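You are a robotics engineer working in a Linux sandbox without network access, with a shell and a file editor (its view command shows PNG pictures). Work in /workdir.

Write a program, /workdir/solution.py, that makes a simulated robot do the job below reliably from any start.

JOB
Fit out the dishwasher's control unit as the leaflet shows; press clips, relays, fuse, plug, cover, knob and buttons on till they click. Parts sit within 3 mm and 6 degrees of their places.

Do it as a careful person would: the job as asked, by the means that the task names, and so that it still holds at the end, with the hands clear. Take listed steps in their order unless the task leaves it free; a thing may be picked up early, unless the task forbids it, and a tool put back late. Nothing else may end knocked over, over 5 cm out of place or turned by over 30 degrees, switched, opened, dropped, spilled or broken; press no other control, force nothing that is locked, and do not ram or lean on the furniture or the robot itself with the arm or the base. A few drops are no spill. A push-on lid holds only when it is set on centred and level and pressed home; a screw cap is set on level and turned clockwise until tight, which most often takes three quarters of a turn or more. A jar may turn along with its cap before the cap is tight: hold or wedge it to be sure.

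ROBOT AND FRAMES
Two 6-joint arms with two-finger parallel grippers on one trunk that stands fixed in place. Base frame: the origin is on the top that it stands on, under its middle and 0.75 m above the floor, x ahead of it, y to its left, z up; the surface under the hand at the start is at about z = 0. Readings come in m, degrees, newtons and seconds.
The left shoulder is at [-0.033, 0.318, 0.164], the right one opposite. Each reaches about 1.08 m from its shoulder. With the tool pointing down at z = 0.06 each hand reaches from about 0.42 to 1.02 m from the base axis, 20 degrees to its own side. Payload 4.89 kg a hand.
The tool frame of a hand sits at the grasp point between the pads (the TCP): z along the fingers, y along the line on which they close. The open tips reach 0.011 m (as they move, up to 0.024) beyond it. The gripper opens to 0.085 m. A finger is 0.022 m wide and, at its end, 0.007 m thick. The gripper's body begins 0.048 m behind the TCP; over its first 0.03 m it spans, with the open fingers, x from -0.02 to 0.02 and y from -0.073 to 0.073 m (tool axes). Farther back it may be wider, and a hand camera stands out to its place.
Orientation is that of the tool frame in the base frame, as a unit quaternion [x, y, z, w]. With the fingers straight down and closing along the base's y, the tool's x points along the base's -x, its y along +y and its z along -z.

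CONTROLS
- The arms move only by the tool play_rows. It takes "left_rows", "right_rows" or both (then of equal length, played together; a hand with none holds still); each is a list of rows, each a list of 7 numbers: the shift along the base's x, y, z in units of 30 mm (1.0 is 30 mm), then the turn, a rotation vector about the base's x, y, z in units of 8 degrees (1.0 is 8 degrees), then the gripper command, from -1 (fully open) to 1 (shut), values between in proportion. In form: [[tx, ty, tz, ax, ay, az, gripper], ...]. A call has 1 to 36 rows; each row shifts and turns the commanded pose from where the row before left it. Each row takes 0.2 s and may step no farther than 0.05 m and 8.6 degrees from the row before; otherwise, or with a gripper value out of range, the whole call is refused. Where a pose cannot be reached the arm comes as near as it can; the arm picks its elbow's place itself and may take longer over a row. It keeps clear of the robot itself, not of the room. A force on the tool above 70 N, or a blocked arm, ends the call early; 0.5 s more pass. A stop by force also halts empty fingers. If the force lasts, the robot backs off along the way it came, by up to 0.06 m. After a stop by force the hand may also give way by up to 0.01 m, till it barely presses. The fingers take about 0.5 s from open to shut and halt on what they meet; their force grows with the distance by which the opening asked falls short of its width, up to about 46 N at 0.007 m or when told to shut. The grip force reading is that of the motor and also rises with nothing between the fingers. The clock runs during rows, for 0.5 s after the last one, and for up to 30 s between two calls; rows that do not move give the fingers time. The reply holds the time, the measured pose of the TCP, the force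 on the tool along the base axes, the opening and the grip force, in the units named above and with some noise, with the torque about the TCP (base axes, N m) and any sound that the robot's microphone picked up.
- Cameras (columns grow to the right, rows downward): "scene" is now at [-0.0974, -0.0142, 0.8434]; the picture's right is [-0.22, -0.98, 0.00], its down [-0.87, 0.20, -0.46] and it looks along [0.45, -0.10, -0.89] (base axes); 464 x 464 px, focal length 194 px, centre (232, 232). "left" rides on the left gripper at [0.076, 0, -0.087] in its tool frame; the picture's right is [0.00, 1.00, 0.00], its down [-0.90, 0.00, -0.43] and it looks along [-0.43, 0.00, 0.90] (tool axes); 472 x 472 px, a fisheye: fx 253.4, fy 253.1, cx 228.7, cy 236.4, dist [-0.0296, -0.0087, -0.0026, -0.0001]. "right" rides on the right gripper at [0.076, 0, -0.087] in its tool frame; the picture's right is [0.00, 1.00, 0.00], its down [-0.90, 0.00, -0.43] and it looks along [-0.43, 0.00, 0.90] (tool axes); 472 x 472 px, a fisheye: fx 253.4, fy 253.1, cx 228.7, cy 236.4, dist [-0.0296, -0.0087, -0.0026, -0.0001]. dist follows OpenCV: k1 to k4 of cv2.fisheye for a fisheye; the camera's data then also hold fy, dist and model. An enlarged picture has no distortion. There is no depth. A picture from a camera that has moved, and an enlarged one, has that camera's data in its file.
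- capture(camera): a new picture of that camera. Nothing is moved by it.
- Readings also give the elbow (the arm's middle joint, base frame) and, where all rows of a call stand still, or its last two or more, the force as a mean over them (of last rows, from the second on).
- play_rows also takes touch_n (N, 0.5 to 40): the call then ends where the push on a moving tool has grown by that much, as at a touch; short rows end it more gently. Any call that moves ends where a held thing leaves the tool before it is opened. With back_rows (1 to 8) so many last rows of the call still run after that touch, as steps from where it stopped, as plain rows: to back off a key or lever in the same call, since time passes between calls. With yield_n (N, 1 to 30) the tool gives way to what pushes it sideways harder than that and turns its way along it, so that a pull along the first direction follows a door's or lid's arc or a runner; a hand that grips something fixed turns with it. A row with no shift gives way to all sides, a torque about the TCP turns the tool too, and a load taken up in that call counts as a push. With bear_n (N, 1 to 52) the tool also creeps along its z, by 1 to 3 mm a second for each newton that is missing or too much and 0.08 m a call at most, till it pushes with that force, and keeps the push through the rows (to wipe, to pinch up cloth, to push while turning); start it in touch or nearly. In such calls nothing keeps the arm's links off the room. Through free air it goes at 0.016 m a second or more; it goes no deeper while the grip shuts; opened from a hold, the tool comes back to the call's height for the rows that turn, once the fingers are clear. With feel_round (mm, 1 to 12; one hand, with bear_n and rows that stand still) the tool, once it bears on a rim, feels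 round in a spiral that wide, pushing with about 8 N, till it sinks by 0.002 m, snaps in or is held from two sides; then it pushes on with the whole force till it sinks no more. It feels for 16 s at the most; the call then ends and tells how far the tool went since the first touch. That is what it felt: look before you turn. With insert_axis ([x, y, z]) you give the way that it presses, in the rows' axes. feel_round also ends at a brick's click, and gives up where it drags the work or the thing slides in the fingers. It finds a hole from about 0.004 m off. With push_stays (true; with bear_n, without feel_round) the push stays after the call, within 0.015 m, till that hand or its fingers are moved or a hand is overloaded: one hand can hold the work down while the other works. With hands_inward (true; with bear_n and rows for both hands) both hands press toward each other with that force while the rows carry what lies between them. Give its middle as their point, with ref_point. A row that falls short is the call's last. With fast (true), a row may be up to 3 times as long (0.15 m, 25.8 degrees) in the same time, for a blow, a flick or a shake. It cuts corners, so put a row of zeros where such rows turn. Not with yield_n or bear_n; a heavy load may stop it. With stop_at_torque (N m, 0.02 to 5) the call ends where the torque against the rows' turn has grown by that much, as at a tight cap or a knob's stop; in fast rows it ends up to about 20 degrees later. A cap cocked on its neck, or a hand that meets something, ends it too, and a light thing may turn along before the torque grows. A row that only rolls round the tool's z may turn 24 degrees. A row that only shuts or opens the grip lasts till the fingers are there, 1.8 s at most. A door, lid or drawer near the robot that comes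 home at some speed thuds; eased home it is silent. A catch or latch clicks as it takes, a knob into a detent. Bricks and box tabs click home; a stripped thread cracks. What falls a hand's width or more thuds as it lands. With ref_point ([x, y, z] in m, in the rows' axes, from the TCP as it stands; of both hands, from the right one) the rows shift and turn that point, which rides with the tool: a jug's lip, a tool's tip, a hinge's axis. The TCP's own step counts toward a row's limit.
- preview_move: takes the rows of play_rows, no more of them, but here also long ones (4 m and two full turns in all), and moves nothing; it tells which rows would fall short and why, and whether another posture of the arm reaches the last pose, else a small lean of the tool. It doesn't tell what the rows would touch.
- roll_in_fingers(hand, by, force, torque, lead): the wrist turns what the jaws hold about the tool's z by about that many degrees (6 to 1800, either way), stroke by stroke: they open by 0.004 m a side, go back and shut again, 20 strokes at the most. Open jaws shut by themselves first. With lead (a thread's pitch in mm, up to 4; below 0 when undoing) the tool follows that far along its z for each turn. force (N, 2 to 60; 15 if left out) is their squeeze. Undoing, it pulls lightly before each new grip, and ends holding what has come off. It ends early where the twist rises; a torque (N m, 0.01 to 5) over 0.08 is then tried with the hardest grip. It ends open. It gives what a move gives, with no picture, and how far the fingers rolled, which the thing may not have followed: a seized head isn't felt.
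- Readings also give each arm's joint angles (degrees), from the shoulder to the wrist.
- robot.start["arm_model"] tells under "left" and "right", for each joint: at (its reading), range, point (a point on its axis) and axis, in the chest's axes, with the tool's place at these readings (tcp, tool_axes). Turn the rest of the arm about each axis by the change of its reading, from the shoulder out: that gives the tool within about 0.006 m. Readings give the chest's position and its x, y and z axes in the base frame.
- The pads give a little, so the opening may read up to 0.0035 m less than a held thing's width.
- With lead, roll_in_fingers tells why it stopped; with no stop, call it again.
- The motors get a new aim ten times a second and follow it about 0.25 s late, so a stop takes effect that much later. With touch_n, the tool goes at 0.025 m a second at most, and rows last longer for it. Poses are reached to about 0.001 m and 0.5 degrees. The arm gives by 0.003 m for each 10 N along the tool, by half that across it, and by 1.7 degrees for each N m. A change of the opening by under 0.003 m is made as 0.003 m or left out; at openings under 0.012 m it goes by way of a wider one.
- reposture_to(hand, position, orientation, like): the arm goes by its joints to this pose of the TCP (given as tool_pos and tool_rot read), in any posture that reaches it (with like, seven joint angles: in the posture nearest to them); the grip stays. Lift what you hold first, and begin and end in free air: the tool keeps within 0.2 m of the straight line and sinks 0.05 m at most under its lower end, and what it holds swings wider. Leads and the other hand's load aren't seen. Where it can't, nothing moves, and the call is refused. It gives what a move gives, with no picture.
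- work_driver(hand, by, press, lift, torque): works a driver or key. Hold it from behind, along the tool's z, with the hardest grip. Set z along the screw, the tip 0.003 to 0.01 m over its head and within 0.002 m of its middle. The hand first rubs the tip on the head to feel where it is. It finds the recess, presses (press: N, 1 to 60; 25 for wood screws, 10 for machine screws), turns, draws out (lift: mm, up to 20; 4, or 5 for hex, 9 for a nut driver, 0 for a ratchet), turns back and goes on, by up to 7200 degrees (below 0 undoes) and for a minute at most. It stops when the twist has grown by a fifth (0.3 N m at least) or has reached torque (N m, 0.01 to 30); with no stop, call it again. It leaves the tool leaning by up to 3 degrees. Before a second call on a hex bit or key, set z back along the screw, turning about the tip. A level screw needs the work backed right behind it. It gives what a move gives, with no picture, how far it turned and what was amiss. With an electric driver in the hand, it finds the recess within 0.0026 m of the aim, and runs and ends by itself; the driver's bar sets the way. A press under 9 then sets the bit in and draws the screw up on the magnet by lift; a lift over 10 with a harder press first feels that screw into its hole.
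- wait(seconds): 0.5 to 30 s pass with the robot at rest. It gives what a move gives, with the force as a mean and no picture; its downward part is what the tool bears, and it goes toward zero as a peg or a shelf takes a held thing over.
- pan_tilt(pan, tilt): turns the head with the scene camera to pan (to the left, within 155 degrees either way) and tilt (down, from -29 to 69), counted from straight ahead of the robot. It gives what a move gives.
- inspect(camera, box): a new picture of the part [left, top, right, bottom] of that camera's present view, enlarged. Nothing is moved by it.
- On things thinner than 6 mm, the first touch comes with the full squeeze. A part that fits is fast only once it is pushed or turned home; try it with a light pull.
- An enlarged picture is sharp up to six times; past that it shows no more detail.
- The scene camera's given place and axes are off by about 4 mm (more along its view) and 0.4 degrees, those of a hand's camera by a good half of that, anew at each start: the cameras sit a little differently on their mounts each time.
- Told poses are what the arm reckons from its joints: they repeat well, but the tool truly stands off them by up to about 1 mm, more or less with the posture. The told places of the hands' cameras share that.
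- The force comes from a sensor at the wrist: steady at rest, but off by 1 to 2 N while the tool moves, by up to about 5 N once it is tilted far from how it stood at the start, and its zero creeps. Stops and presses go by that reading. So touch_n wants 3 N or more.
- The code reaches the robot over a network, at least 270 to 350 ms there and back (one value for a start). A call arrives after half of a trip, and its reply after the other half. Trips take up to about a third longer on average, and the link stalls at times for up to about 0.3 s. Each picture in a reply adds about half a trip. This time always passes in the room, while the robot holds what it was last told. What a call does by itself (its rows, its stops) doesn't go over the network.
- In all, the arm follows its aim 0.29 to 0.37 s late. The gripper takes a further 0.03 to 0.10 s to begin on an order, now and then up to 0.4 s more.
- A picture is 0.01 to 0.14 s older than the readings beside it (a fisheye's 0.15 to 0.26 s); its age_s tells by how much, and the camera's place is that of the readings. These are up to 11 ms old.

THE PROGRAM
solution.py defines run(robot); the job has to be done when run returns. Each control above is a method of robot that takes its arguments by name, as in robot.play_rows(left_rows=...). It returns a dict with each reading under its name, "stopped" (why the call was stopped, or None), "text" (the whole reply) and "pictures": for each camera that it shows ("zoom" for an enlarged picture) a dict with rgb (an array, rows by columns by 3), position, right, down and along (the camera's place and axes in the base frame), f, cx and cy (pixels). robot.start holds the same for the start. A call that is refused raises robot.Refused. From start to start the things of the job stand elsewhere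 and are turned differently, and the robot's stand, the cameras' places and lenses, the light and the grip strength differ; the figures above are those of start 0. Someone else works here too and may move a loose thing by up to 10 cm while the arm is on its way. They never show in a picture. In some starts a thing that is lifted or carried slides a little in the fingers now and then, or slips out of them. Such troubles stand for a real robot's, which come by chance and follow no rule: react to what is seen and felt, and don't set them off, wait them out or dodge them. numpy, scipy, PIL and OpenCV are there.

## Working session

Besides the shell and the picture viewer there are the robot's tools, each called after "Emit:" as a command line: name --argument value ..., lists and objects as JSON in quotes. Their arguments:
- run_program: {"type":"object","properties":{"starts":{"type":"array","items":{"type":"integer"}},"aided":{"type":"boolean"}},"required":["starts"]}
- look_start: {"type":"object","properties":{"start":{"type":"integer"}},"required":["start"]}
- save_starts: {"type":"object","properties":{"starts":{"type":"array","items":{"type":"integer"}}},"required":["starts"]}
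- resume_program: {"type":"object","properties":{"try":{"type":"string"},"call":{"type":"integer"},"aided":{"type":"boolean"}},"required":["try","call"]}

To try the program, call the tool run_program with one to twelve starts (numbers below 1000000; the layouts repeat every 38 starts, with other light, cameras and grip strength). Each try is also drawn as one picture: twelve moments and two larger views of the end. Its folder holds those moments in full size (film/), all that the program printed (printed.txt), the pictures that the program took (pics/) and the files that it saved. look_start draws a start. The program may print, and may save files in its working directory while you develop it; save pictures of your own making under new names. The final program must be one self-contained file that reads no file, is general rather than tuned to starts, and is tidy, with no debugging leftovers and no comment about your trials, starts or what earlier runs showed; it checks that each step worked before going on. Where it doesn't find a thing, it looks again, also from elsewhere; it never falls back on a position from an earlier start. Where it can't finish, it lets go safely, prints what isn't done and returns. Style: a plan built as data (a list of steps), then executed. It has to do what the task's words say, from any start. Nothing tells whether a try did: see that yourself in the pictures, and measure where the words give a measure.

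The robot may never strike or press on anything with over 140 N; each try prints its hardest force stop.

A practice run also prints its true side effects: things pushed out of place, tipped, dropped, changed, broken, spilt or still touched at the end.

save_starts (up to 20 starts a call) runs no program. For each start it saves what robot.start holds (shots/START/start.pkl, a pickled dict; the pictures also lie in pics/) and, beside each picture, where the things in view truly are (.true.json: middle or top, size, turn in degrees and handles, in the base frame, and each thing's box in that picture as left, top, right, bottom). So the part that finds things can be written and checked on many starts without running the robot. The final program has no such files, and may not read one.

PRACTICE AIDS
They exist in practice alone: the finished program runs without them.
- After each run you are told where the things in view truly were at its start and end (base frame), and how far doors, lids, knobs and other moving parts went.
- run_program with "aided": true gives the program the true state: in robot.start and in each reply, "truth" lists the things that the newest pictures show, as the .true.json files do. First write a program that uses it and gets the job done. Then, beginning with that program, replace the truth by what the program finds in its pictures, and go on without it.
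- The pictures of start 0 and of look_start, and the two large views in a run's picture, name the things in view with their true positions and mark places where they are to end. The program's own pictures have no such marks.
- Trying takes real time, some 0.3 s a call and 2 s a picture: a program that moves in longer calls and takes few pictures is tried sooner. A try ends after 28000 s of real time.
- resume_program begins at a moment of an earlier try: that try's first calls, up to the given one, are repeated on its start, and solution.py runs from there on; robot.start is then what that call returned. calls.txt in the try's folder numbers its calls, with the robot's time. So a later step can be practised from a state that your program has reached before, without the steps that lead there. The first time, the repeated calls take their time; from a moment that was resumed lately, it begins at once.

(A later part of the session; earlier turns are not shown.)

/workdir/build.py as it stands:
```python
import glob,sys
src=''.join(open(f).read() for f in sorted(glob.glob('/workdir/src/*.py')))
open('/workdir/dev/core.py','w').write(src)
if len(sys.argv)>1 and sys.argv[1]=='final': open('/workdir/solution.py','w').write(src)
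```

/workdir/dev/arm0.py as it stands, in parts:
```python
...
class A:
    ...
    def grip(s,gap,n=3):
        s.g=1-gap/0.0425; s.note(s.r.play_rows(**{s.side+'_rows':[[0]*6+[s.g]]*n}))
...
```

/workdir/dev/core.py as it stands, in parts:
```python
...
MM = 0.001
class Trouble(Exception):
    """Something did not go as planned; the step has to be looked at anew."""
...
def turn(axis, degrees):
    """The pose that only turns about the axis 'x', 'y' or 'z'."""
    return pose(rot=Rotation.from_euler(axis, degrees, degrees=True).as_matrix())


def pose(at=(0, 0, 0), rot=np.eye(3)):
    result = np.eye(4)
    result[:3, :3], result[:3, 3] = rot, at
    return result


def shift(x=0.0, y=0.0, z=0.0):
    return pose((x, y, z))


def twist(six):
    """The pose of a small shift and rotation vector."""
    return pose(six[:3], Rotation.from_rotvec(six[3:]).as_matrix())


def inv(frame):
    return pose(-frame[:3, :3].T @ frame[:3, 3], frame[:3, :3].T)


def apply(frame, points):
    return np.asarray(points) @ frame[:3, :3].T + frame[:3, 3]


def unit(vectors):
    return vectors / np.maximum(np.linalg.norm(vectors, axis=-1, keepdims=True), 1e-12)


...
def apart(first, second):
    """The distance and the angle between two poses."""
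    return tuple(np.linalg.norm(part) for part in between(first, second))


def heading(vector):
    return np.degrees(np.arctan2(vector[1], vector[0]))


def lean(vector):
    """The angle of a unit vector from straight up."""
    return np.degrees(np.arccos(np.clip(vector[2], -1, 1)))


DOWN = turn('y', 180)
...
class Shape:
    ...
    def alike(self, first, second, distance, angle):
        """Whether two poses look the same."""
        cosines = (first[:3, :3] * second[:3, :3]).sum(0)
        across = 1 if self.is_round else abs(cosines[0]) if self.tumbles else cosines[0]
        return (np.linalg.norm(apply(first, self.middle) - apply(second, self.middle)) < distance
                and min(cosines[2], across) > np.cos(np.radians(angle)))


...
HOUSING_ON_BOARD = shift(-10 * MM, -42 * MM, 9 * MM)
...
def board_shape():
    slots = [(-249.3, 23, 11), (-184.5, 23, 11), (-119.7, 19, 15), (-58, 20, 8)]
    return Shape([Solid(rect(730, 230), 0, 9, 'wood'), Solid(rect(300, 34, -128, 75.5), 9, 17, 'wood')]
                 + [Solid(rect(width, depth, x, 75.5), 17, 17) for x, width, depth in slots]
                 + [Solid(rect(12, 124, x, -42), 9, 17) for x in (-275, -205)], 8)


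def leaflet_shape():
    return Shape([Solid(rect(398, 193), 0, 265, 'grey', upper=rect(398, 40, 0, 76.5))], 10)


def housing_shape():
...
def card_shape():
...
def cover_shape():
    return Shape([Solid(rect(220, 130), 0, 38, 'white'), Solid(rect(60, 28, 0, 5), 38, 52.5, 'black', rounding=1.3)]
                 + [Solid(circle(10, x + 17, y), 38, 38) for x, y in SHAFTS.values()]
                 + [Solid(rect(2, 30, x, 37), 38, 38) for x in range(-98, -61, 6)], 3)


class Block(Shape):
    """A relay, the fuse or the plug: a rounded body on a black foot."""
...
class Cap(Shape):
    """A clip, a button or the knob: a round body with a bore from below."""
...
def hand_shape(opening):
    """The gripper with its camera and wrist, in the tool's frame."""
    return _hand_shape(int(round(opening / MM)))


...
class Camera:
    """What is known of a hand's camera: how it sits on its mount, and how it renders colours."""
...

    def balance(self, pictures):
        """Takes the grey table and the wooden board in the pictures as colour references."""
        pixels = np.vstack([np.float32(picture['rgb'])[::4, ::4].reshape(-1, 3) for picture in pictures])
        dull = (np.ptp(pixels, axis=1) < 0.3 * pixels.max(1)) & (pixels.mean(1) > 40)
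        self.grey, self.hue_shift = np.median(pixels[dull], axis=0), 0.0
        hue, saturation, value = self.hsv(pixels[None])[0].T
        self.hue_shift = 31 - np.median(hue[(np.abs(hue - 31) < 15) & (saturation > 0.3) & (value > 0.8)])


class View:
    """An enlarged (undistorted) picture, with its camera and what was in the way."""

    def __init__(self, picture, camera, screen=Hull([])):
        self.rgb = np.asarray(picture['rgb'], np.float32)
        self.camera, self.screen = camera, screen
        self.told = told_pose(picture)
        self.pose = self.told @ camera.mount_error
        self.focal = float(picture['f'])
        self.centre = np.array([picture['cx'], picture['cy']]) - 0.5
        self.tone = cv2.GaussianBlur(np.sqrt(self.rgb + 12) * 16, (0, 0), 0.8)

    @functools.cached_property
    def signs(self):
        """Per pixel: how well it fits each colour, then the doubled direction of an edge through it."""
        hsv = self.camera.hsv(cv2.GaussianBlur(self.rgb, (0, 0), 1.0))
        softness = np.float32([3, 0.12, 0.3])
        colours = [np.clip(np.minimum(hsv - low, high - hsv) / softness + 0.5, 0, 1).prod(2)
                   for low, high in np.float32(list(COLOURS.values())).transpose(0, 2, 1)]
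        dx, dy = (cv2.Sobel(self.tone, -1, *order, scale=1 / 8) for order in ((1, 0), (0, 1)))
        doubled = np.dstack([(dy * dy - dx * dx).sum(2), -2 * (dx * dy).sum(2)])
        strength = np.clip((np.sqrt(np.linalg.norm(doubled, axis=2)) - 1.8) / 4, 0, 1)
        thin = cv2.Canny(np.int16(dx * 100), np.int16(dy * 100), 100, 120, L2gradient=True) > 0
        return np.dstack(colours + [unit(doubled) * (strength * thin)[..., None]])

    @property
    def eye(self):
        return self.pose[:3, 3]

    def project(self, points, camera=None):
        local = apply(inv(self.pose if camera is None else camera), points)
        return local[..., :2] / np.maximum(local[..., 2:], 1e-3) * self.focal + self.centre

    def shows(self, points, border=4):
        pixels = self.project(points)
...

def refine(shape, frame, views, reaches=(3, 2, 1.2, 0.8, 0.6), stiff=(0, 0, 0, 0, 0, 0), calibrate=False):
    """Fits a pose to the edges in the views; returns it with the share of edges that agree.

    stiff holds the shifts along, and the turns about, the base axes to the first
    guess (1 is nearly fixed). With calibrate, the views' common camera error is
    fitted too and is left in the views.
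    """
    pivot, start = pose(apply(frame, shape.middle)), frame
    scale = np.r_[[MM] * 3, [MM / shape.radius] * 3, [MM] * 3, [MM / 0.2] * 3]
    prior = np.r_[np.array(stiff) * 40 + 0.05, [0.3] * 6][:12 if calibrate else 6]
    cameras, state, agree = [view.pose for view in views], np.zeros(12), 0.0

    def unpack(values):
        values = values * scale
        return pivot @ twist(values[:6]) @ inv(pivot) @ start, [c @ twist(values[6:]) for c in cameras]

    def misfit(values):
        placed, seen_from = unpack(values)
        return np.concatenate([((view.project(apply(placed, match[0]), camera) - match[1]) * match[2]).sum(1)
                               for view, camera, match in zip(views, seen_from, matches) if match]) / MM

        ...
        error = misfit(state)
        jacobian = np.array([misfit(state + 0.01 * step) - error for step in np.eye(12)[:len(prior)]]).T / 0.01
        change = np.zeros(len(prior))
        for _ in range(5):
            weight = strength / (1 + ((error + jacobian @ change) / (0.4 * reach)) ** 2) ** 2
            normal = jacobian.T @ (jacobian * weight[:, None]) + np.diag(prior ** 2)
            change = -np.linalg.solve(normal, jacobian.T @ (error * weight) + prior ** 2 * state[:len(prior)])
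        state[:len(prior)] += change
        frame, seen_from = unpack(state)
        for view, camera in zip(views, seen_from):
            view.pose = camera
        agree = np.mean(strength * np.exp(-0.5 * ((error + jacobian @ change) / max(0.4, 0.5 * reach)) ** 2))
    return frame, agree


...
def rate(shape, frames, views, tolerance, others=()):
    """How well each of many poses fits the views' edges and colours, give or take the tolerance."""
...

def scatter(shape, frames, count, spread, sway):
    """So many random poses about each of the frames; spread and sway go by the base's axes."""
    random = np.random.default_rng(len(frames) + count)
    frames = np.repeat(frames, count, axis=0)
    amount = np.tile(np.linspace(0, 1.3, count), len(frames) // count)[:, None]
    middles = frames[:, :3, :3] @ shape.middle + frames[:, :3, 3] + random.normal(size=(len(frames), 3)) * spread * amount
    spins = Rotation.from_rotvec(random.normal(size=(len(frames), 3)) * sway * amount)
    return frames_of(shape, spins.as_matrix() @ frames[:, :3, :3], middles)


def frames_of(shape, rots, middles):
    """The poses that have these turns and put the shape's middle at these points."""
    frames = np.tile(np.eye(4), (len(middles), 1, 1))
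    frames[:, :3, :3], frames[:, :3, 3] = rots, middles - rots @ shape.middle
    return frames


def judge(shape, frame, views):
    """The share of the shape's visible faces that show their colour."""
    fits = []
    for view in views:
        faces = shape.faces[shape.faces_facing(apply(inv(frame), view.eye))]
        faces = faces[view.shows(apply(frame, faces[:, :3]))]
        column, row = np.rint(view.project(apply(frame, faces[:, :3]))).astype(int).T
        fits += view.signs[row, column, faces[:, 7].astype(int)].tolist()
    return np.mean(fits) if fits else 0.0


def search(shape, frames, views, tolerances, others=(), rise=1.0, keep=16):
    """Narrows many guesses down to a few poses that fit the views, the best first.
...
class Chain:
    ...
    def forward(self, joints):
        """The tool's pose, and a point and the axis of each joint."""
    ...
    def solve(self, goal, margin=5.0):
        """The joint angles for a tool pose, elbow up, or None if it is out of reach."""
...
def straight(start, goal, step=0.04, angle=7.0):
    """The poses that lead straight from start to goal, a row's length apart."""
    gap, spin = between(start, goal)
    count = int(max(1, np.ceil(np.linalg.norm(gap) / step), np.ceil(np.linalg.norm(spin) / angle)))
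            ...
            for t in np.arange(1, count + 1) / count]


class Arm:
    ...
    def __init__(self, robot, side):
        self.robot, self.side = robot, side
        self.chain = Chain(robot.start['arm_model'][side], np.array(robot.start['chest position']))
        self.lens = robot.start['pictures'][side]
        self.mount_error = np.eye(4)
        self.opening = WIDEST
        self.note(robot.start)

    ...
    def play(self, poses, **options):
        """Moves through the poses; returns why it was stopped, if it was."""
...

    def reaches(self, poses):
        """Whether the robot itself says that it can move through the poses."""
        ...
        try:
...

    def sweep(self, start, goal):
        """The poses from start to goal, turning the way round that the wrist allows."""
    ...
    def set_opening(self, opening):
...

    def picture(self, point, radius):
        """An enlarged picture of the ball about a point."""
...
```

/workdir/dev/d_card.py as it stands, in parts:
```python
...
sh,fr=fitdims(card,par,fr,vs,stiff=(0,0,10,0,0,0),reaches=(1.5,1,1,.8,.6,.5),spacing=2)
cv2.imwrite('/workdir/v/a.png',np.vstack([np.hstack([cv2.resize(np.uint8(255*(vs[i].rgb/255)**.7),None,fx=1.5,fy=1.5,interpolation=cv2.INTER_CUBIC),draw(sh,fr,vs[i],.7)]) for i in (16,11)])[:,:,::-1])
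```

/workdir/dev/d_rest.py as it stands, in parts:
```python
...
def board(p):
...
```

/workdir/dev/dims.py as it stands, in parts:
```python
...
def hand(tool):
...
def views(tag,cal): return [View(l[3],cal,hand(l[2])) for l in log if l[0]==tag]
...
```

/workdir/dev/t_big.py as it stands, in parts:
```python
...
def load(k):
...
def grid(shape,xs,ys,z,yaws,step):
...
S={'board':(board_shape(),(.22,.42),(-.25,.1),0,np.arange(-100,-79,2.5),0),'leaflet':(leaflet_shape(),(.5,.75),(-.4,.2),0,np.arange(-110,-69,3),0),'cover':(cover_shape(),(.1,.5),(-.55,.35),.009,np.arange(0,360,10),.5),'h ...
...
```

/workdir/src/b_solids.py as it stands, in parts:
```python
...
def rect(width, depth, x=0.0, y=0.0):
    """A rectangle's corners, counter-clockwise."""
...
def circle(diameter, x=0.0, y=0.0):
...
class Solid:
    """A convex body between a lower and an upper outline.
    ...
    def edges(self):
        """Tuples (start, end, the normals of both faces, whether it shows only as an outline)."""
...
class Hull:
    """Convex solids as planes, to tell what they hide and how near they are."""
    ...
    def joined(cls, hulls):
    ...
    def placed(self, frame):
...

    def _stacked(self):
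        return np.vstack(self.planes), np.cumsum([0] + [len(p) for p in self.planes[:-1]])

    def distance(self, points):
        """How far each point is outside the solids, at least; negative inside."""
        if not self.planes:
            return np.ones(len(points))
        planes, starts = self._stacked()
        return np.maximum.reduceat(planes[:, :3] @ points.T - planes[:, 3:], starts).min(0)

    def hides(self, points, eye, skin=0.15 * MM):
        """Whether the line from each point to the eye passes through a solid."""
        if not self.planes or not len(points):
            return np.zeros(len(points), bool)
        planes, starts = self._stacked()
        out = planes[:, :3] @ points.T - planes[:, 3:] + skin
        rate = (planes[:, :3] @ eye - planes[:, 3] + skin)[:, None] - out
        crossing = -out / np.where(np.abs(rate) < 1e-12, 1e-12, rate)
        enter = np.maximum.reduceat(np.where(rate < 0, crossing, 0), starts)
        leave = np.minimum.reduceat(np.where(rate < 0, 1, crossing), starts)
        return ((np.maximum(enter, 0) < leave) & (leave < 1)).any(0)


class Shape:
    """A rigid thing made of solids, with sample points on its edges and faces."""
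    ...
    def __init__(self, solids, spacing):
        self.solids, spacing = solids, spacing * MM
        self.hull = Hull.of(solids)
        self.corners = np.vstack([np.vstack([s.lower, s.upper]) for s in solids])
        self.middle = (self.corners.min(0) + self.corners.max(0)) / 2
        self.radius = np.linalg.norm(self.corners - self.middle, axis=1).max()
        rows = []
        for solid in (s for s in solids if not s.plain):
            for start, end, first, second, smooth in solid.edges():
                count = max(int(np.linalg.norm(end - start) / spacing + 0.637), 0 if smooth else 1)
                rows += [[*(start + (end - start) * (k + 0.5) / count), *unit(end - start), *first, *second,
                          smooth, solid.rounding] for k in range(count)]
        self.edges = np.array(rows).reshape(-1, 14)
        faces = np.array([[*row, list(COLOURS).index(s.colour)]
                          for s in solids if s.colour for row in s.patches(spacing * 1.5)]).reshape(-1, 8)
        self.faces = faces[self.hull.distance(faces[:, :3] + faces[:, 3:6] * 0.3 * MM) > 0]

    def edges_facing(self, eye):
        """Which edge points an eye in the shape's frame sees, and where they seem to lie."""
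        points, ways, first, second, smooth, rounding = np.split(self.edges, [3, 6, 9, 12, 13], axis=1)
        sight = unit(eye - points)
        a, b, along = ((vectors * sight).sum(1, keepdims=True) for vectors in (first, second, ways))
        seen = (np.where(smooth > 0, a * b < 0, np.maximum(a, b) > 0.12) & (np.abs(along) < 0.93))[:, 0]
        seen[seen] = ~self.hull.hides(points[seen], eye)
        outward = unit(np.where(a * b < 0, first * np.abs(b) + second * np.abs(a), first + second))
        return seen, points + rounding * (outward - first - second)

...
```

```bash
cd /workdir && cat > dev/chk1.py <<'EOF'
from t_big import *
import glob
ims=[]
for k in (13,4,22):
    vs,tr=load(k)
    sh,xs,ys,z,yaws,rise=S['board']
    F=search(sh,grid(sh,xs,ys,z,yaws,.012),vs,(8,5,3),rise=rise,keep=10)
    f,ag=refine(sh,F[0],vs[6:],(5,4,3,2),stiff=(0,0,1,1,1,0))
    X,Y=np.meshgrid(np.arange(-320,-160,.4),np.arange(40,-125,-.4))
    P=apply(f,np.dstack([X,Y,X*0+17])*MM); v=vs[6]; px=np.float32(v.project(P))
    im=np.uint8(cv2.remap(v.rgb,px[...,0],px[...,1],cv2.INTER_CUBIC).clip(0,255))
    for x in range(-320,-160,20): cv2.line(im,(int((x+320)/.4),0),(int((x+320)/.4),8),(255,0,0)); cv2.putText(im,str(x),(int((x+320)/.4),20),0,.35,(255,0,0))
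    for y in range(40,-125,-20): cv2.line(im,(0,int((40-y)/.4)),(400,int((40-y)/.4)),(0,0,255)); cv2.putText(im,str(y),(0,int((40-y)/.4)),0,.35,(0,0,255))
    ims.append(im)
cv2.imwrite('/workdir/v/a.png',np.hstack(ims)[...,::-1])
P=[]
for k in range(38):
    s=pickle.load(open(f'/workdir/shots/{k}/start.pkl','rb')); P.append([*s['left_tool_pos'],*s['right_tool_pos'],*s['left_tool_rot'],*s['right_tool_rot']])
P=np.array(P); np.set_printoptions(precision=2); print(P.min(0),P.max(0),sep='\n'); print(s.keys())
T=pickle.load(open('/workdir/truth.pkl','rb'))
def box(t,m=0):
    return np.float32(apply(shift(*t['centre'][:2])@turn('z',t['yaw']),np.c_[rect(t['size'][0]+m,t['size'][1]+m),np.zeros(4)])[:,:2])
for k in range(38):
    ts=T[k]; ts=list(ts.values()) if isinstance(ts,dict) else ts
    b=[t for t in ts if 'board' in t['name']][0]; N=shift(*b['centre'][:2])@turn('z',b['yaw'])@HOUSING_ON_BOARD
    n=np.float32(apply(N,np.c_[rect(.22,.13),np.zeros(4)])[:,:2]); out=[]
    for t in ts:
        if 'size' not in t or t is b: continue
        if 'housing' in t['name']: out.insert(0,'H %s %d t%d'%((apply(inv(N),t['centre'])[:2]*1000).round(),(t['yaw']+90+180)%360-180,t['tilt'])); continue
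        B=box(t); pts=np.vstack([np.linspace(B[i],B[i-1],20) for i in range(4)])
        d=min(-cv2.pointPolygonTest(n,tuple(map(float,p)),True) for p in pts)
        if d<.02: out.append('%s %.0f @%s'%(t['name'].split()[-1],d*1000,(apply(inv(N),t['centre'])[:2]*1000).round()))
    print(k,' | '.join(out))
EOF
cd dev && python chk1.py
```

```text
[ 0.38 -0.09  0.26  0.35 -0.67  0.25 -0.    1.   -0.   -0.   -0.    1.   -0.   -0.  ]
[ 0.6   0.1   0.36  0.59 -0.46  0.36  0.    1.    0.    0.    0.    1.    0.    0.  ]
dict_keys(['stopped', 'text', 'clock', 'left_tool_pos', 'left_tool_rot', 'left_force', 'left_ft_torque', 'left_finger_gap', 'left_finger_force', 'left_joint angles', 'left_elbow', 'right_tool_pos', 'right_tool_rot', 'right_force', 'right_ft_torque', 'right_finger_gap', 'right_finger_force', 'right_joint angles', 'right_elbow', 'chest position', 'chest axes', 'head pan, tilt', 'pictures', 'arm_model'])
0 H [-0.  0.] 0 t0
1 H [ -4. -33.] -99 t1 | card -3 @[-187. -102.]
2 H [-50. -48.] 118 t2
3 H [-26. -71.] -97 t2 | fuse 4 @[112.  75.]
4 H [ 37. -42.] -108 t2
5 H [-0.  0.] 0 t0
6 H [-54. -38.] 175 t3
7 H [-0.  0.] 0 t0
8 H [  1. -77.] -140 t1
9 H [0. 0.] 0 t0
10 H [  4. -78.] -152 t0
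11 H [0. 0.] 0 t0
12 H [-31. -39.] 104 t2
13 H [-38. -55.] -133 t1
14 H [ 22. -71.] 79 t3 | button -0 @[-39.  77.]
15 H [ 48. -64.] 84 t4
16 H [-23. -62.] 120 t3
17 H [-0.  0.] 0 t0
18 H [-33. -75.] 93 t3
19 H [  5. -68.] -110 t2 | fuse 3 @[-26.  81.]
20 H [-0.  0.] 0 t0
21 H [-0. -0.] -1 t0
22 H [-0.  0.] 0 t0
23 H [ 47. -54.] -82 t2 | card 12 @[-223.  -31.] | relay 8 @[-90.  84.]
24 H [-49. -67.] -101 t2
25 H [  2. -27.] 163 t3
26 H [-27. -72.] -97 t2
27 H [-19. -73.] 41 t4 | relay 9 @[-31.  84.]
28 H [-10. -55.] 2 t3
29 H [-19. -85.] 162 t5 | relay -4 @[-114.   63.]
30 H [-20. -66.] -119 t3
31 H [  2. -66.] -140 t1
32 H [-10. -69.] -113 t3
33 H [-20. -69.] 72 t3 | relay -0 @[-24.  79.]
34 H [ 18. -62.] -117 t3
35 H [-0.  0.] 0 t0 | relay 14 @[-138.   61.]
36 H [-0.  0.] 0 t0
37 H [-0.  0.] 0 t0
```

View /workdir/v/a.png

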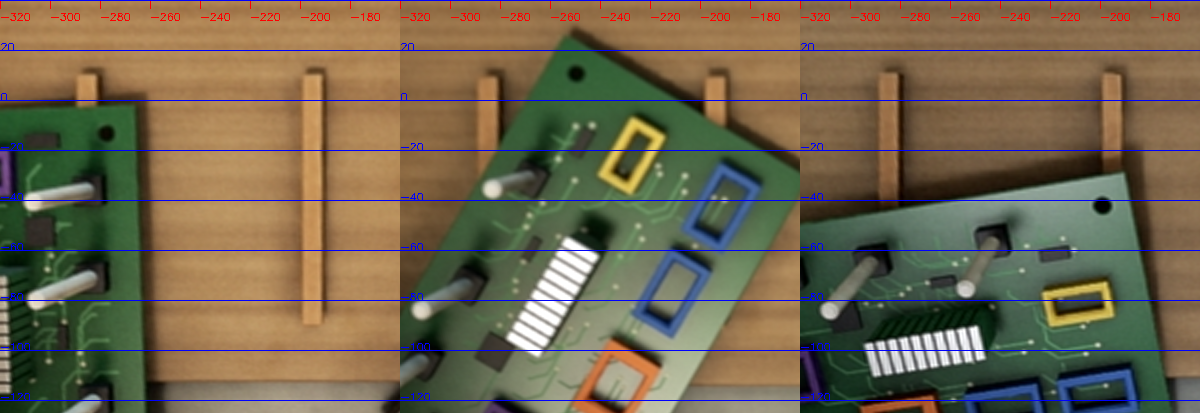

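```bash
cd /workdir && python - <<'EOF'
import re
def sub(f,a,b,n=1):
    s=open(f).read(); assert a in s,(f,a); open(f,'w').write(s.replace(a,b,n))
sub('src/c_shapes.py',"Solid(rect(12, 124, x, -42), 9, 17) for x in (-275, -205)","Solid(rect(8, 100, x, -40), 9, 17) for x in (-285, -195)")
# hull: cached stacking, heights; shape: probes, distance
sub('src/b_solids.py',"    def _stacked(self):","    @functools.cached_property\n    def _stacked(self):")
sub('src/b_solids.py',"self._stacked()","self._stacked",5)
sub('src/b_solids.py','''    def hides(self, points, eye''','''    def heights(self, points):
        """The height of the highest solid over each point (x, y), or else 0."""
        heights = np.zeros(len(points))
        for planes in self.planes:
            upward = np.where(np.abs(planes[:, 2]) < 1e-9, 1e-9, planes[:, 2])
            levels = (planes[:, 3] - points[:, :2] @ planes[:, :2].T) / upward
            top, bottom = levels[:, upward > 0].min(1), levels[:, upward < 0].max(1)
            heights = np.maximum(heights, np.where(top > bottom, top, 0))
        return heights

    def hides(self, points, eye''')
sub('src/b_solids.py','''    def edges_facing(self, eye):''','''    @functools.cached_property
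    def probes(self):
        """Points on all edges, to test for collisions."""
        step = np.clip(self.radius / 40, 2 * MM, 6 * MM)
        points = np.vstack([np.linspace(start, end, int(np.linalg.norm(end - start) / step) + 2)
                            for solid in self.solids if not solid.flat for start, end, *_ in solid.edges()])
        return points[np.unique(np.rint(points / step * 2), axis=0, return_index=True)[1]]

    def distance(self, points, within):
        """The least distance of the points from the shape, if that is within so much."""
        near = np.all(np.abs(points - self.middle) < self.extent / 2 + within, axis=1)
        return self.hull.distance(points[near]).min(initial=within) if near.any() else within

    def edges_facing(self, eye):''')
sub('src/b_solids.py',"        self.middle = (self.corners.min(0) + self.corners.max(0)) / 2\n","        self.middle, self.extent = (self.corners.min(0) + self.corners.max(0)) / 2, np.ptp(self.corners, axis=0)\n")
sub('src/d_vision.py',"stiff=(0, 0, 0, 0, 0, 0), calibrate=False):","stiff=(0, 0, 0, 0, 0, 0), axes=np.eye(3),\n           calibrate=False):")
sub('src/d_vision.py',"""    stiff holds the shifts along, and the turns about, the base axes to the first
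    guess (1 is nearly fixed). With calibrate, the views' common camera error is
    fitted too and is left in the views.""","""    stiff holds the shifts along, and the turns about, the axes to the first guess
    (1 is nearly fixed). With calibrate, the views' common camera error is fitted
    too and is left in the views.""")
sub('src/d_vision.py',"pose(apply(frame, shape.middle)), frame","pose(apply(frame, shape.middle), axes), frame")
sub('src/d_vision.py','''    """An enlarged (undistorted) picture, with its camera and what was in the way."""

    def __init__(self, picture, camera, screen=Hull([])):
        self.rgb = np.asarray(picture['rgb'], np.float32)
        self.camera, self.screen = camera, screen
''','''    """An enlarged (undistorted) picture, with its camera and the hull of the hand that took it."""

    def __init__(self, picture, camera, hand):
        self.rgb = np.asarray(picture['rgb'], np.float32)
        self.camera, self.hand, self.screen = camera, hand, hand
''')
sub('src/d_vision.py','''    @property
    def eye(self):''','''    def past(self, hull):
        """Tells the view what else is in the way, beside the hand."""
        self.screen = Hull.joined([self.hand, hull])
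        return self

    @property
    def eye(self):''')
sub('src/f_arm.py',"        self.mount_error = np.eye(4)\n","")
EOF
cat > src/g_scene.py <<'EOF'


# ------------------------------------------------------------------- scene

FAR = 0.04  # wider gaps than this are not told apart


class Thing:
    """A thing and where it is: on the table, in a hand, or fitted to another thing."""

    def __init__(self, name, shape, frame=None, carrier=None):
        self.name, self.shape = name, shape
        self.carrier, self.local = carrier, frame
        self.examined, self.guesses = False, []

    @property
    def frame(self):
        return self.local if self.carrier is None else self.carrier.frame @ self.local

    @property
    def middle(self):
        return apply(self.frame, self.shape.middle)

    @property
    def held(self):
        return self.carrier.held if isinstance(self.carrier, Thing) else self.carrier is not None

    @property
    def root(self):
        return self.carrier.root if isinstance(self.carrier, Thing) else self

    def ride_on(self, carrier):
        """From now on the thing moves with this hand or thing, or with none."""
        frame, self.carrier = self.frame, carrier
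        self.local = frame if carrier is None else inv(carrier.frame) @ frame

    def seen_at(self, frame):
        """Takes a new pose; what the thing is fitted to goes along."""
        if isinstance(self.carrier, Thing):
            self.carrier.seen_at(frame @ inv(self.local))
        else:
            self.local = frame if self.carrier is None else inv(self.carrier.frame) @ frame


def room_for(shape, frame, obstacles):
    """How far a shape at this pose is from the obstacles, at least."""
    points, middle, least = apply(frame, shape.probes), apply(frame, shape.middle), FAR
    for thing in obstacles:
        if np.linalg.norm(thing.middle - middle) < thing.shape.radius + shape.radius + least:
            there = thing.frame
            least = thing.shape.distance(apply(inv(there), points), least)
            least = shape.distance(apply(inv(frame) @ there, thing.shape.probes), least)
    return least


def hull_of(things):
    return Hull.joined([thing.shape.hull.placed(thing.frame) for thing in things])


def lattice(xs, ys, step):
    """Rows (x, y, 0) that cover the ranges, and how many there are along x and along y."""
    x, y = np.meshgrid(np.arange(*xs, step), np.arange(*ys, step), indexing='ij')
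    return np.c_[x.ravel(), y.ravel(), np.zeros(x.size)], x.shape


class Scene:
    """The things on the table, as far as they are known."""

    def __init__(self, shapes):
        self.things = {name: Thing(name, shape) for name, shape in shapes.items()}
        self.board = self.things['board']
        self.table = Thing('table', Shape([Solid(rect(2000, 2000), -50, 0, plain=True)], 8), np.eye(4))
        self.fixtures = []
        beyond_ends = [Solid(rect(300, 500, side * 535, 50), 0, 65, plain=True) for side in (-1, 1)]
        self.clutter = Thing('clutter', Shape(beyond_ends, 8), np.eye(4), self.board)

    def __getitem__(self, name):
        return self.things[name]

    def add_arm_foot(self, point):
        self.fixtures.append(Thing('arm', Shape([Solid(circle(190), 0, 230, plain=True)], 8), shift(*point[:2])))

    def standing(self, but=()):
        """All that is known to stand on the table."""
        known = [thing for thing in self.things.values() if thing.local is not None and not thing.held]
        return [thing for thing in known + self.fixtures if thing not in but]

    def obstacles(self, but=(), wary=True):
        """What a hand can run into; if wary, also whatever may lie beyond the board's ends."""
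        wary = wary and self.board.local is not None
        return self.standing(but) + [self.table] + ([self.clutter] if wary else [])

    def free_spots(self, but, count=14):
        """Points on the board or the table with most level room about them."""
        step = 5 * MM
        points, size = lattice((-0.385, 0.385), (-0.21, 0.17), step)
        points = apply(self.board.frame, points)
        kept = Thing('place', self['housing'].shape, HOUSING_ON_BOARD, self.board)
        points[:, 2] = hull_of(self.standing(but) + [kept]).heights(points)
        taken = np.float32(points[:, 2] > self.board.frame[2, 3] + 10 * MM).reshape(size)
        on_board = (points[:, 2] > 4 * MM).reshape(size)

        def away_from(mask):
            return cv2.distanceTransform(np.pad(np.uint8(mask == 0), 1), cv2.DIST_L2, 5)[1:-1, 1:-1] * step

        room = np.minimum(away_from(taken), 2 * np.where(on_board, away_from(~on_board), away_from(on_board))).ravel()
        spots = []
        for i in np.argsort(-room):
            if len(spots) < count and room[i] > 0.03 and all(np.linalg.norm(points[i] - s) > 0.04 for s in spots):
                spots.append(points[i])
        return spots
EOF
cat > src/h_hand.py <<'EOF'


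# ------------------------------------------------------------------- hands

LEEWAY = 0.022  # kept free about a hand and its load on their way
WRIST_RADIUS = 0.07


class Hand(Arm):
    """An arm that knows the scene: it finds its way, takes pictures, grips and lets go."""

    def __init__(self, robot, side, scene):
        super().__init__(robot, side)
        self.scene, self.camera = scene, Camera()
        self.partner, self.load, self.width, self.weight = None, None, 0.0, 0.0
        self.foot = self.chain.points[0] * [1, 1, 0]
        self.rest = shift(0.40, self.foot[1] * 1.45, 0.32) @ DOWN
        scene.add_arm_foot(self.foot)

    @property
    def frame(self):
        return self.tool

    def reluctance(self, point):
        """Lower for the hand that is better placed to work at a point."""
        resting = apart(self.tool, self.rest)[0] < 0.01
        return np.linalg.norm(point - self.foot) + (0.12 if resting else 0)

    def room(self, tool, opening, obstacles):
        """How far the hand is from the obstacles at this pose; negative if it cannot be there."""
        joints = self.chain.solve(tool, margin=0)
        if joints is None:
            return -1.0
        wrist, reach = self.chain.forward(joints)[1][3:5], WRIST_RADIUS + FAR
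        clear = min(thing.shape.distance(apply(inv(thing.frame), wrist), reach) for thing in obstacles)
        return min(clear - WRIST_RADIUS, room_for(hand_shape(opening), tool, obstacles))

    def room_on_way(self, tool, obstacles=None):
        """The room about the hand as it is now, with its load."""
        obstacles = obstacles or self.scene.obstacles()
        if self.load is None:
            return self.room(tool, max(self.opening, self.gap), obstacles)
        return min(self.room(tool, self.gap, obstacles), room_for(self.load.shape, tool @ self.load.local, obstacles))

    def routes(self, goal):
        """Clear ways to a pose: up, across and down, the lowest first."""
        obstacles = self.scene.obstacles()

        def clear(poses, room):
            return all(self.room_on_way(step, obstacles) > room for step in poses)

        first, last = (min(LEEWAY, self.room_on_way(end, obstacles)) - 2 * MM for end in (self.tool, goal))
        for height in np.arange(min(self.tool[2, 3], goal[2, 3]), 0.42, 0.03):
            start, end = (shift(z=max(0.0, height - frame[2, 3])) @ frame for frame in (self.tool, goal))
            up, down = straight(self.tool, start), straight(end, goal)
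            for outward in (0.0, 0.1):
                across = self.sweep(start, end)
                if across:
                    bow = np.sin(np.linspace(0, np.pi, len(across) + 1)[1:]) * min(outward, 0.008 * len(across))
                    across = [shift(x=x) @ step for x, step in zip(bow, across)]
                    if clear(across[:-1], LEEWAY) and clear(up, first) and clear(down, last):
                        yield up + across + down

    def make_way(self):
        """Sends the other hand to its rest."""
        other = self.partner
        if apart(other.tool, other.rest)[0] > 0.01:
            other.go(other.rest)

    def travel(self, goal):
        self.make_way()
        self.go(goal)

    def go(self, goal):
        way = next((way for way in itertools.islice(self.routes(goal), 8) if self.reaches(way)), None)
        if way is None:
            raise Trouble(f'the {self.side} hand finds no way')
        self.move(way + [goal] * 2)

    def move(self, poses, **options):
        """Moves through poses where nothing should be met."""
        stopped = self.play(poses, **options)
        self.check_load()
        if stopped:
            raise Trouble(f'the {self.side} hand was stopped: {stopped}')

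    def slide(self, goal):
        self.move(straight(self.tool, goal, 0.02) + [goal] * 2)

    def settle(self, goal):
        """Goes to a pose nearby, as exactly as the arm can."""
        for _ in range(3):
            distance, angle = apart(self.tool, goal)
            if distance > 0.5 * MM or angle > 0.6:
                self.slide(goal)

    def feel_to(self, goal, force=5.0):
        """Moves slowly until it touches something; returns how far short of the goal it is."""
        way = unit(goal[:3, 3] - self.tool[:3, 3])
        self.play(straight(self.tool, goal, 4 * MM), touch_n=force)
        self.check_load()
        return (goal[:3, 3] - self.tool[:3, 3]) @ way

    def check_load(self):
        if self.load is not None and self.gap < 0.5 * self.width:
            lost, self.load = self.load, None
            lost.ride_on(None)
            lost.examined = False
            raise Trouble(f'the {lost.name} slipped out')

    def take(self, thing, grip):
        """Shuts the fingers on a thing, which they centre between them."""
        self.set_opening(0.0)
        if not -4.5 * MM < self.gap - grip.width < 2.5 * MM:
            raise Trouble(f'the fingers did not get hold of the {thing.name}')
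        off = apply(inv(self.tool) @ thing.frame, grip.pose[:3, 3])
        thing.carrier, thing.local = self, shift(off[0], 0, off[2]) @ pose(rot=grip.pose[:3, :3].T) @ shift(*-grip.pose[:3, 3])
        self.load, self.width = thing, grip.width

    def let_go(self, opening):
        self.load.ride_on(None)
        self.load.examined, self.load = False, None
        self.set_opening(opening)

    def view(self, point, radius, of_load=False):
        """A picture of the ball about a point."""
        hulls = [hand_shape(max(self.gap, 0)).hull.placed(self.tool)]
        if self.load is not None and not of_load:
            hulls.append(hull_of(thing for thing in self.scene.things.values() if thing.root is self.load))
        return View(self.picture(point, radius), self.camera, Hull.joined(hulls))
EOF
python build.py && cd dev && python -c "
from core import *
import time
t=time.time(); s=Shape([Solid(rect(2000, 2000), -50, 0, plain=True)], 8); print(len(s.probes))
for sh in (hand_shape(.03),card_shape(),housing_shape(),board_shape(),cover_shape(),leaflet_shape(),Cap(15,14,'white'),Block((28,17,28),(22,10),'blue')): print(len(sh.probes),len(sh.edges),len(sh.faces),len(sh.hull._stacked[0]))
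print(time.time()-t)"
```

```text
2704
1184 1100 0 60
1947 1886 2299 168
2697 3460 2896 264
1040 814 2640 24
604 854 4400 12
536 322 1836 6
320 752 467 36
252 490 1094 18
0.2571096420288086
```

```bash
cd /workdir && python - <<'EOF'
def sub(f,a,b,n=1):
    s=open(f).read(); assert a in s,(f,a); open(f,'w').write(s.replace(a,b,n))
sub('src/h_hand.py',"shift(off[0], 0, off[2]) @ pose(rot=grip.pose[:3, :3].T) @ shift(*-grip.pose[:3, 3])","shift(off[0], 0, off[2]) @ inv(grip.pose)")
f='src/d_vision.py'
sub(f,"def balance(self, pictures):","def balance(self, views):")
sub(f,"in the pictures as colour","in the views as colour")
sub(f,"[np.float32(picture['rgb'])[::4, ::4].reshape(-1, 3) for picture in pictures]","[view.rgb[::4, ::4].reshape(-1, 3) for view in views]")
sub(f,"        self.pose = self.told @ camera.mount_error\n","")
sub(f,'''    @property
    def eye(self):''','''    @property
    def pose(self):
        return self.told @ self.camera.mount_error

    @property
    def eye(self):''')
sub(f,"""With calibrate, the views' common camera error is fitted
    too and is left in the views.""","""With calibrate, the mount error of the views' camera is
    fitted too.""")
sub(f,"cameras, state, agree = [view.pose for view in views], np.zeros(12), 0.0","mounts, state, agree = [view.camera.mount_error for view in views], np.zeros(12), 0.0")
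sub(f,"[c @ twist(values[6:]) for c in cameras]","[mount @ twist(values[6:]) for mount in mounts]")
sub(f,'''        placed, seen_from = unpack(values)
        return np.concatenate([((view.project(apply(placed, match[0]), camera) - match[1]) * match[2]).sum(1)
                               for view, camera, match in zip(views, seen_from, matches) if match]) / MM''','''        placed, errors = unpack(values)
        return np.concatenate([((view.project(apply(placed, match[0]), view.told @ error) - match[1]) * match[2]).sum(1)
                               for view, error, match in zip(views, errors, matches) if match]) / MM''')
sub(f,'''        frame, seen_from = unpack(state)
        for view, camera in zip(views, seen_from):
            view.pose = camera
''','''        frame, errors = unpack(state)
        if calibrate:
            views[0].camera.mount_error = errors[0]
''')
sub('src/e_search.py','''def judge(shape''','''def spread(shape, turns, middles):
    """The poses that have any of the turns and put the shape's middle at any of the points."""
    return np.vstack([frames_of(shape, frame[None, :3, :3], np.asarray(middles)) for frame in turns])


def judge(shape''')
sub('src/e_search.py',"def scatter(shape, frames, count, spread, sway):","def scatter(shape, frames, count, stray, sway):")
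sub('src/e_search.py',"spread and sway go by","stray and sway go by")
sub('src/e_search.py',"* spread * amount","* stray * amount")
EOF
cat >> src/e_search.py <<'EOF'


def resting_turns(shape, step):
    """The ways in which a small part can stand or lie, at headings so many degrees apart."""
    headings = [turn('z', angle) for angle in range(0, 360, step)]
    ends, sides = [np.eye(4), turn('x', 180)], [turn('x', 90)]
    if shape.is_round:
        return ends + [heading @ side for heading in headings for side in sides]
    return ([heading @ end for heading in headings[:len(headings) // 2] for end in ends]
            + [heading @ side for heading in headings for side in sides + [turn('y', 90)]])


def identify(shape, middle, views):
    """The pose of a small part that lies near a point in any way, and how well it fits the close views."""
    steps = np.arange(-15, 16, 3) * MM
    around = np.array(list(itertools.product(steps, steps, steps[3:-3])))
    frames = spread(shape, resting_turns(shape, 90), middle + around)
    best = frames[np.argsort(-rate(shape, frames, views, 2.5 * MM))[:6]]
    middle = np.median([apply(frame, shape.middle) for frame in best], axis=0)
    turns = resting_turns(shape, 15) + [pose(rot=rot) for rot in Rotation.random(300, random_state=0).as_matrix()]
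    nudges = np.array(list(itertools.product((-2 * MM, 0, 2 * MM), repeat=3)))
    frames = search(shape, spread(shape, turns, middle + nudges), views, (1.6, 0.9), keep=16)
    fits = [refine(shape, frame, views, (1.6, 1.2, 0.8, 0.6, 0.5)) for frame in frames[:8]]
    return sorted(((frame, agree, judge(shape, frame, views)) for frame, agree in fits), key=lambda f: -f[1] - 0.5 * f[2])
EOF
python build.py && cat > dev/t_id.py <<'EOF'
import sys,pickle,time; sys.path.insert(0,'/workdir/dev')
from core import *
np.set_printoptions(suppress=True,linewidth=200,precision=1)
log=pickle.load(open('/workdir/runs/007_start0/log.pkl','rb'))
T=pickle.load(open('/workdir/truth.pkl','rb'))[0]; T=list(T.values()) if isinstance(T,dict) else T
cams={s:Camera() for s in('left','right')}
V=[View(l[3],cams[l[1]],hand_shape(.085).hull.placed(l[2])) for l in log]
for s,c in cams.items():
    c.balance([v for v,l in zip(V,log) if l[1]==s]); m=np.load('/workdir/dev/cal%s.npy'%s[0].upper()); c.mount_error=m if m.shape==(4,4) else twist(m)
P={'blue':Block((28,17,28),(22,10),'blue'),'orange':Block((28,21,31),(18,14),'orange'),'fuse':Block((24,13,25),(19,7),'yellow'),'plug':Block((16,20,24),(10,14),'purple'),
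'knob':Cap(32,20,'grey'),'green':Cap(18,15,'green'),'red':Cap(18,15,'red'),'clip':Cap(15,14,'white')}
for n,sh in P.items():
    vs=[v for v,l in zip(V,log) if l[0]==n]
    t=min((t for t in T if n in t['name']),key=lambda t:np.linalg.norm(vs[1].eye[:2]+[.08,0]-t['centre'][:2]))
    for pair in ((0,2),(2,3),(1,3)):
        t0=time.time(); R=identify(sh,np.array(t['centre'])+[.005,-.006,.002],[vs[i] for i in pair]); f=R[0][0]
        other=[r for r in R if not sh.alike(r[0],f,.003,15)]
        print(n,pair,'%.1fs'%(time.time()-t0),(apply(f,sh.middle)-t['centre'])*1000,'lean %.1f/%d yaw %.1f/%d'%(lean(f[:3,2]),t['tilt'],heading(f[:3,0]),t['yaw']),'ag %.2f col %.2f'%R[0][1:],'next',['%.2f %.2f l%.0f'%(r[1],r[2],lean(r[0][:3,2])) for r in other[:2]])
EOF
python dev/t_id.py
```

```text
blue (0, 2) 1.0s [-1.1  0.2 -0.7] lean 89.8/90 yaw 111.7/-68 ag 0.95 col 0.99 next ['0.71 0.98 l90', '0.69 0.98 l90']
blue (2, 3) 0.9s [-1.   0.2 -0.6] lean 89.5/90 yaw 111.8/-68 ag 0.92 col 0.90 next []
blue (1, 3) 1.0s [-0.9  0.5 -0.9] lean 89.6/90 yaw -68.0/-68 ag 0.87 col 0.86 next ['0.60 0.78 l99', '0.45 0.89 l110']
orange (0, 2) 1.1s [-0.8  0.4 -0.5] lean 90.2/90 yaw 105.3/105 ag 0.95 col 0.81 next ['0.72 0.79 l91', '0.67 0.83 l89']
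orange (2, 3) 1.0s [-0.9  0.4 -0.6] lean 90.0/90 yaw 105.2/105 ag 0.93 col 0.76 next ['0.64 0.77 l90', '0.64 0.67 l91']
orange (1, 3) 1.0s [-0.9  0.3 -0.3] lean 90.2/90 yaw 105.2/105 ag 0.90 col 0.85 next ['0.55 0.81 l88', '0.49 0.84 l85']
fuse (0, 2) 1.0s [-1.4  0.1 -0.1] lean 89.4/90 yaw 65.3/65 ag 0.91 col 0.91 next ['0.57 0.93 l89', '0.56 0.93 l89']
fuse (2, 3) 0.9s [-1.4  0.1 -0.2] lean 89.4/90 yaw 65.2/65 ag 0.87 col 0.90 next ['0.54 0.93 l84', '0.49 0.92 l97']
fuse (1, 3) 0.9s [-1.5  0.1 -0.4] lean 89.4/90 yaw 65.4/65 ag 0.94 col 0.94 next ['0.51 0.90 l97', '0.50 0.88 l84']
plug (0, 2) 1.0s [-1.1  0.2 -0.1] lean 1.7/0 yaw 89.8/-90 ag 0.95 col 0.61 next ['0.69 0.45 l15']
plug (2, 3) 0.9s [-1.1  0.2 -0.2] lean 1.4/0 yaw 90.0/-90 ag 0.92 col 0.45 next ['0.38 0.32 l90', '0.35 0.35 l89']
plug (1, 3) 0.9s [-1.2 -0.1  0.5] lean 1.4/0 yaw 89.6/-90 ag 0.93 col 0.48 next ['0.49 0.44 l90', '0.46 0.39 l91']
knob (0, 2) 0.9s [-1.1  0.4 -0. ] lean 1.8/0 yaw -0.2/-90 ag 0.73 col 0.68 next ['0.54 0.85 l14']
knob (2, 3) 0.9s [-1.1  0.3  0.2] lean 0.1/0 yaw 106.9/-90 ag 0.69 col 0.54 next ['0.42 0.59 l7', '0.39 0.57 l18']
knob (1, 3) 0.9s [-1.1  0.3 -0.1] lean 1.5/0 yaw -61.3/-90 ag 0.75 col 0.57 next ['0.41 0.67 l18']
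green (0, 2) 0.9s [-0.5 -0.2  1.4] lean 0.5/0 yaw 135.3/-90 ag 0.94 col 0.68 next []
green (2, 3) 0.8s [-0.6 -0.3  1.2] lean 0.1/0 yaw 144.0/-90 ag 0.95 col 0.51 next []
green (1, 3) 0.8s [-0.6 -0.3  1.2] lean 0.2/0 yaw -70.7/-90 ag 0.98 col 0.52 next []
red (0, 2) 0.9s [ 0.1 -0.5  0.7] lean 179.9/180 yaw 11.7/-47 ag 0.93 col 0.84 next ['0.70 0.95 l0', '0.70 0.95 l0']
red (2, 3) 0.8s [-0.1 -0.3  1.1] lean 179.7/180 yaw -114.4/-47 ag 0.89 col 0.88 next ['0.70 0.96 l0', '0.71 0.96 l0']
red (1, 3) 0.8s [-0.3 -0.5  1.3] lean 179.8/180 yaw -77.2/-47 ag 0.95 col 0.88 next ['0.74 0.96 l0', '0.74 0.96 l0']
clip (0, 2) 0.9s [-0.1 -0.2  1.3] lean 1.3/0 yaw -73.5/-37 ag 0.90 col 0.65 next []
clip (2, 3) 0.8s [-0.2 -0.1  1.3] lean 0.6/0 yaw -151.7/-37 ag 0.91 col 0.47 next []
clip (1, 3) 0.8s [-0.2  0.1  1. ] lean 1.1/0 yaw 17.1/-37 ag 0.91 col 0.48 next ['0.61 0.63 l22']
```

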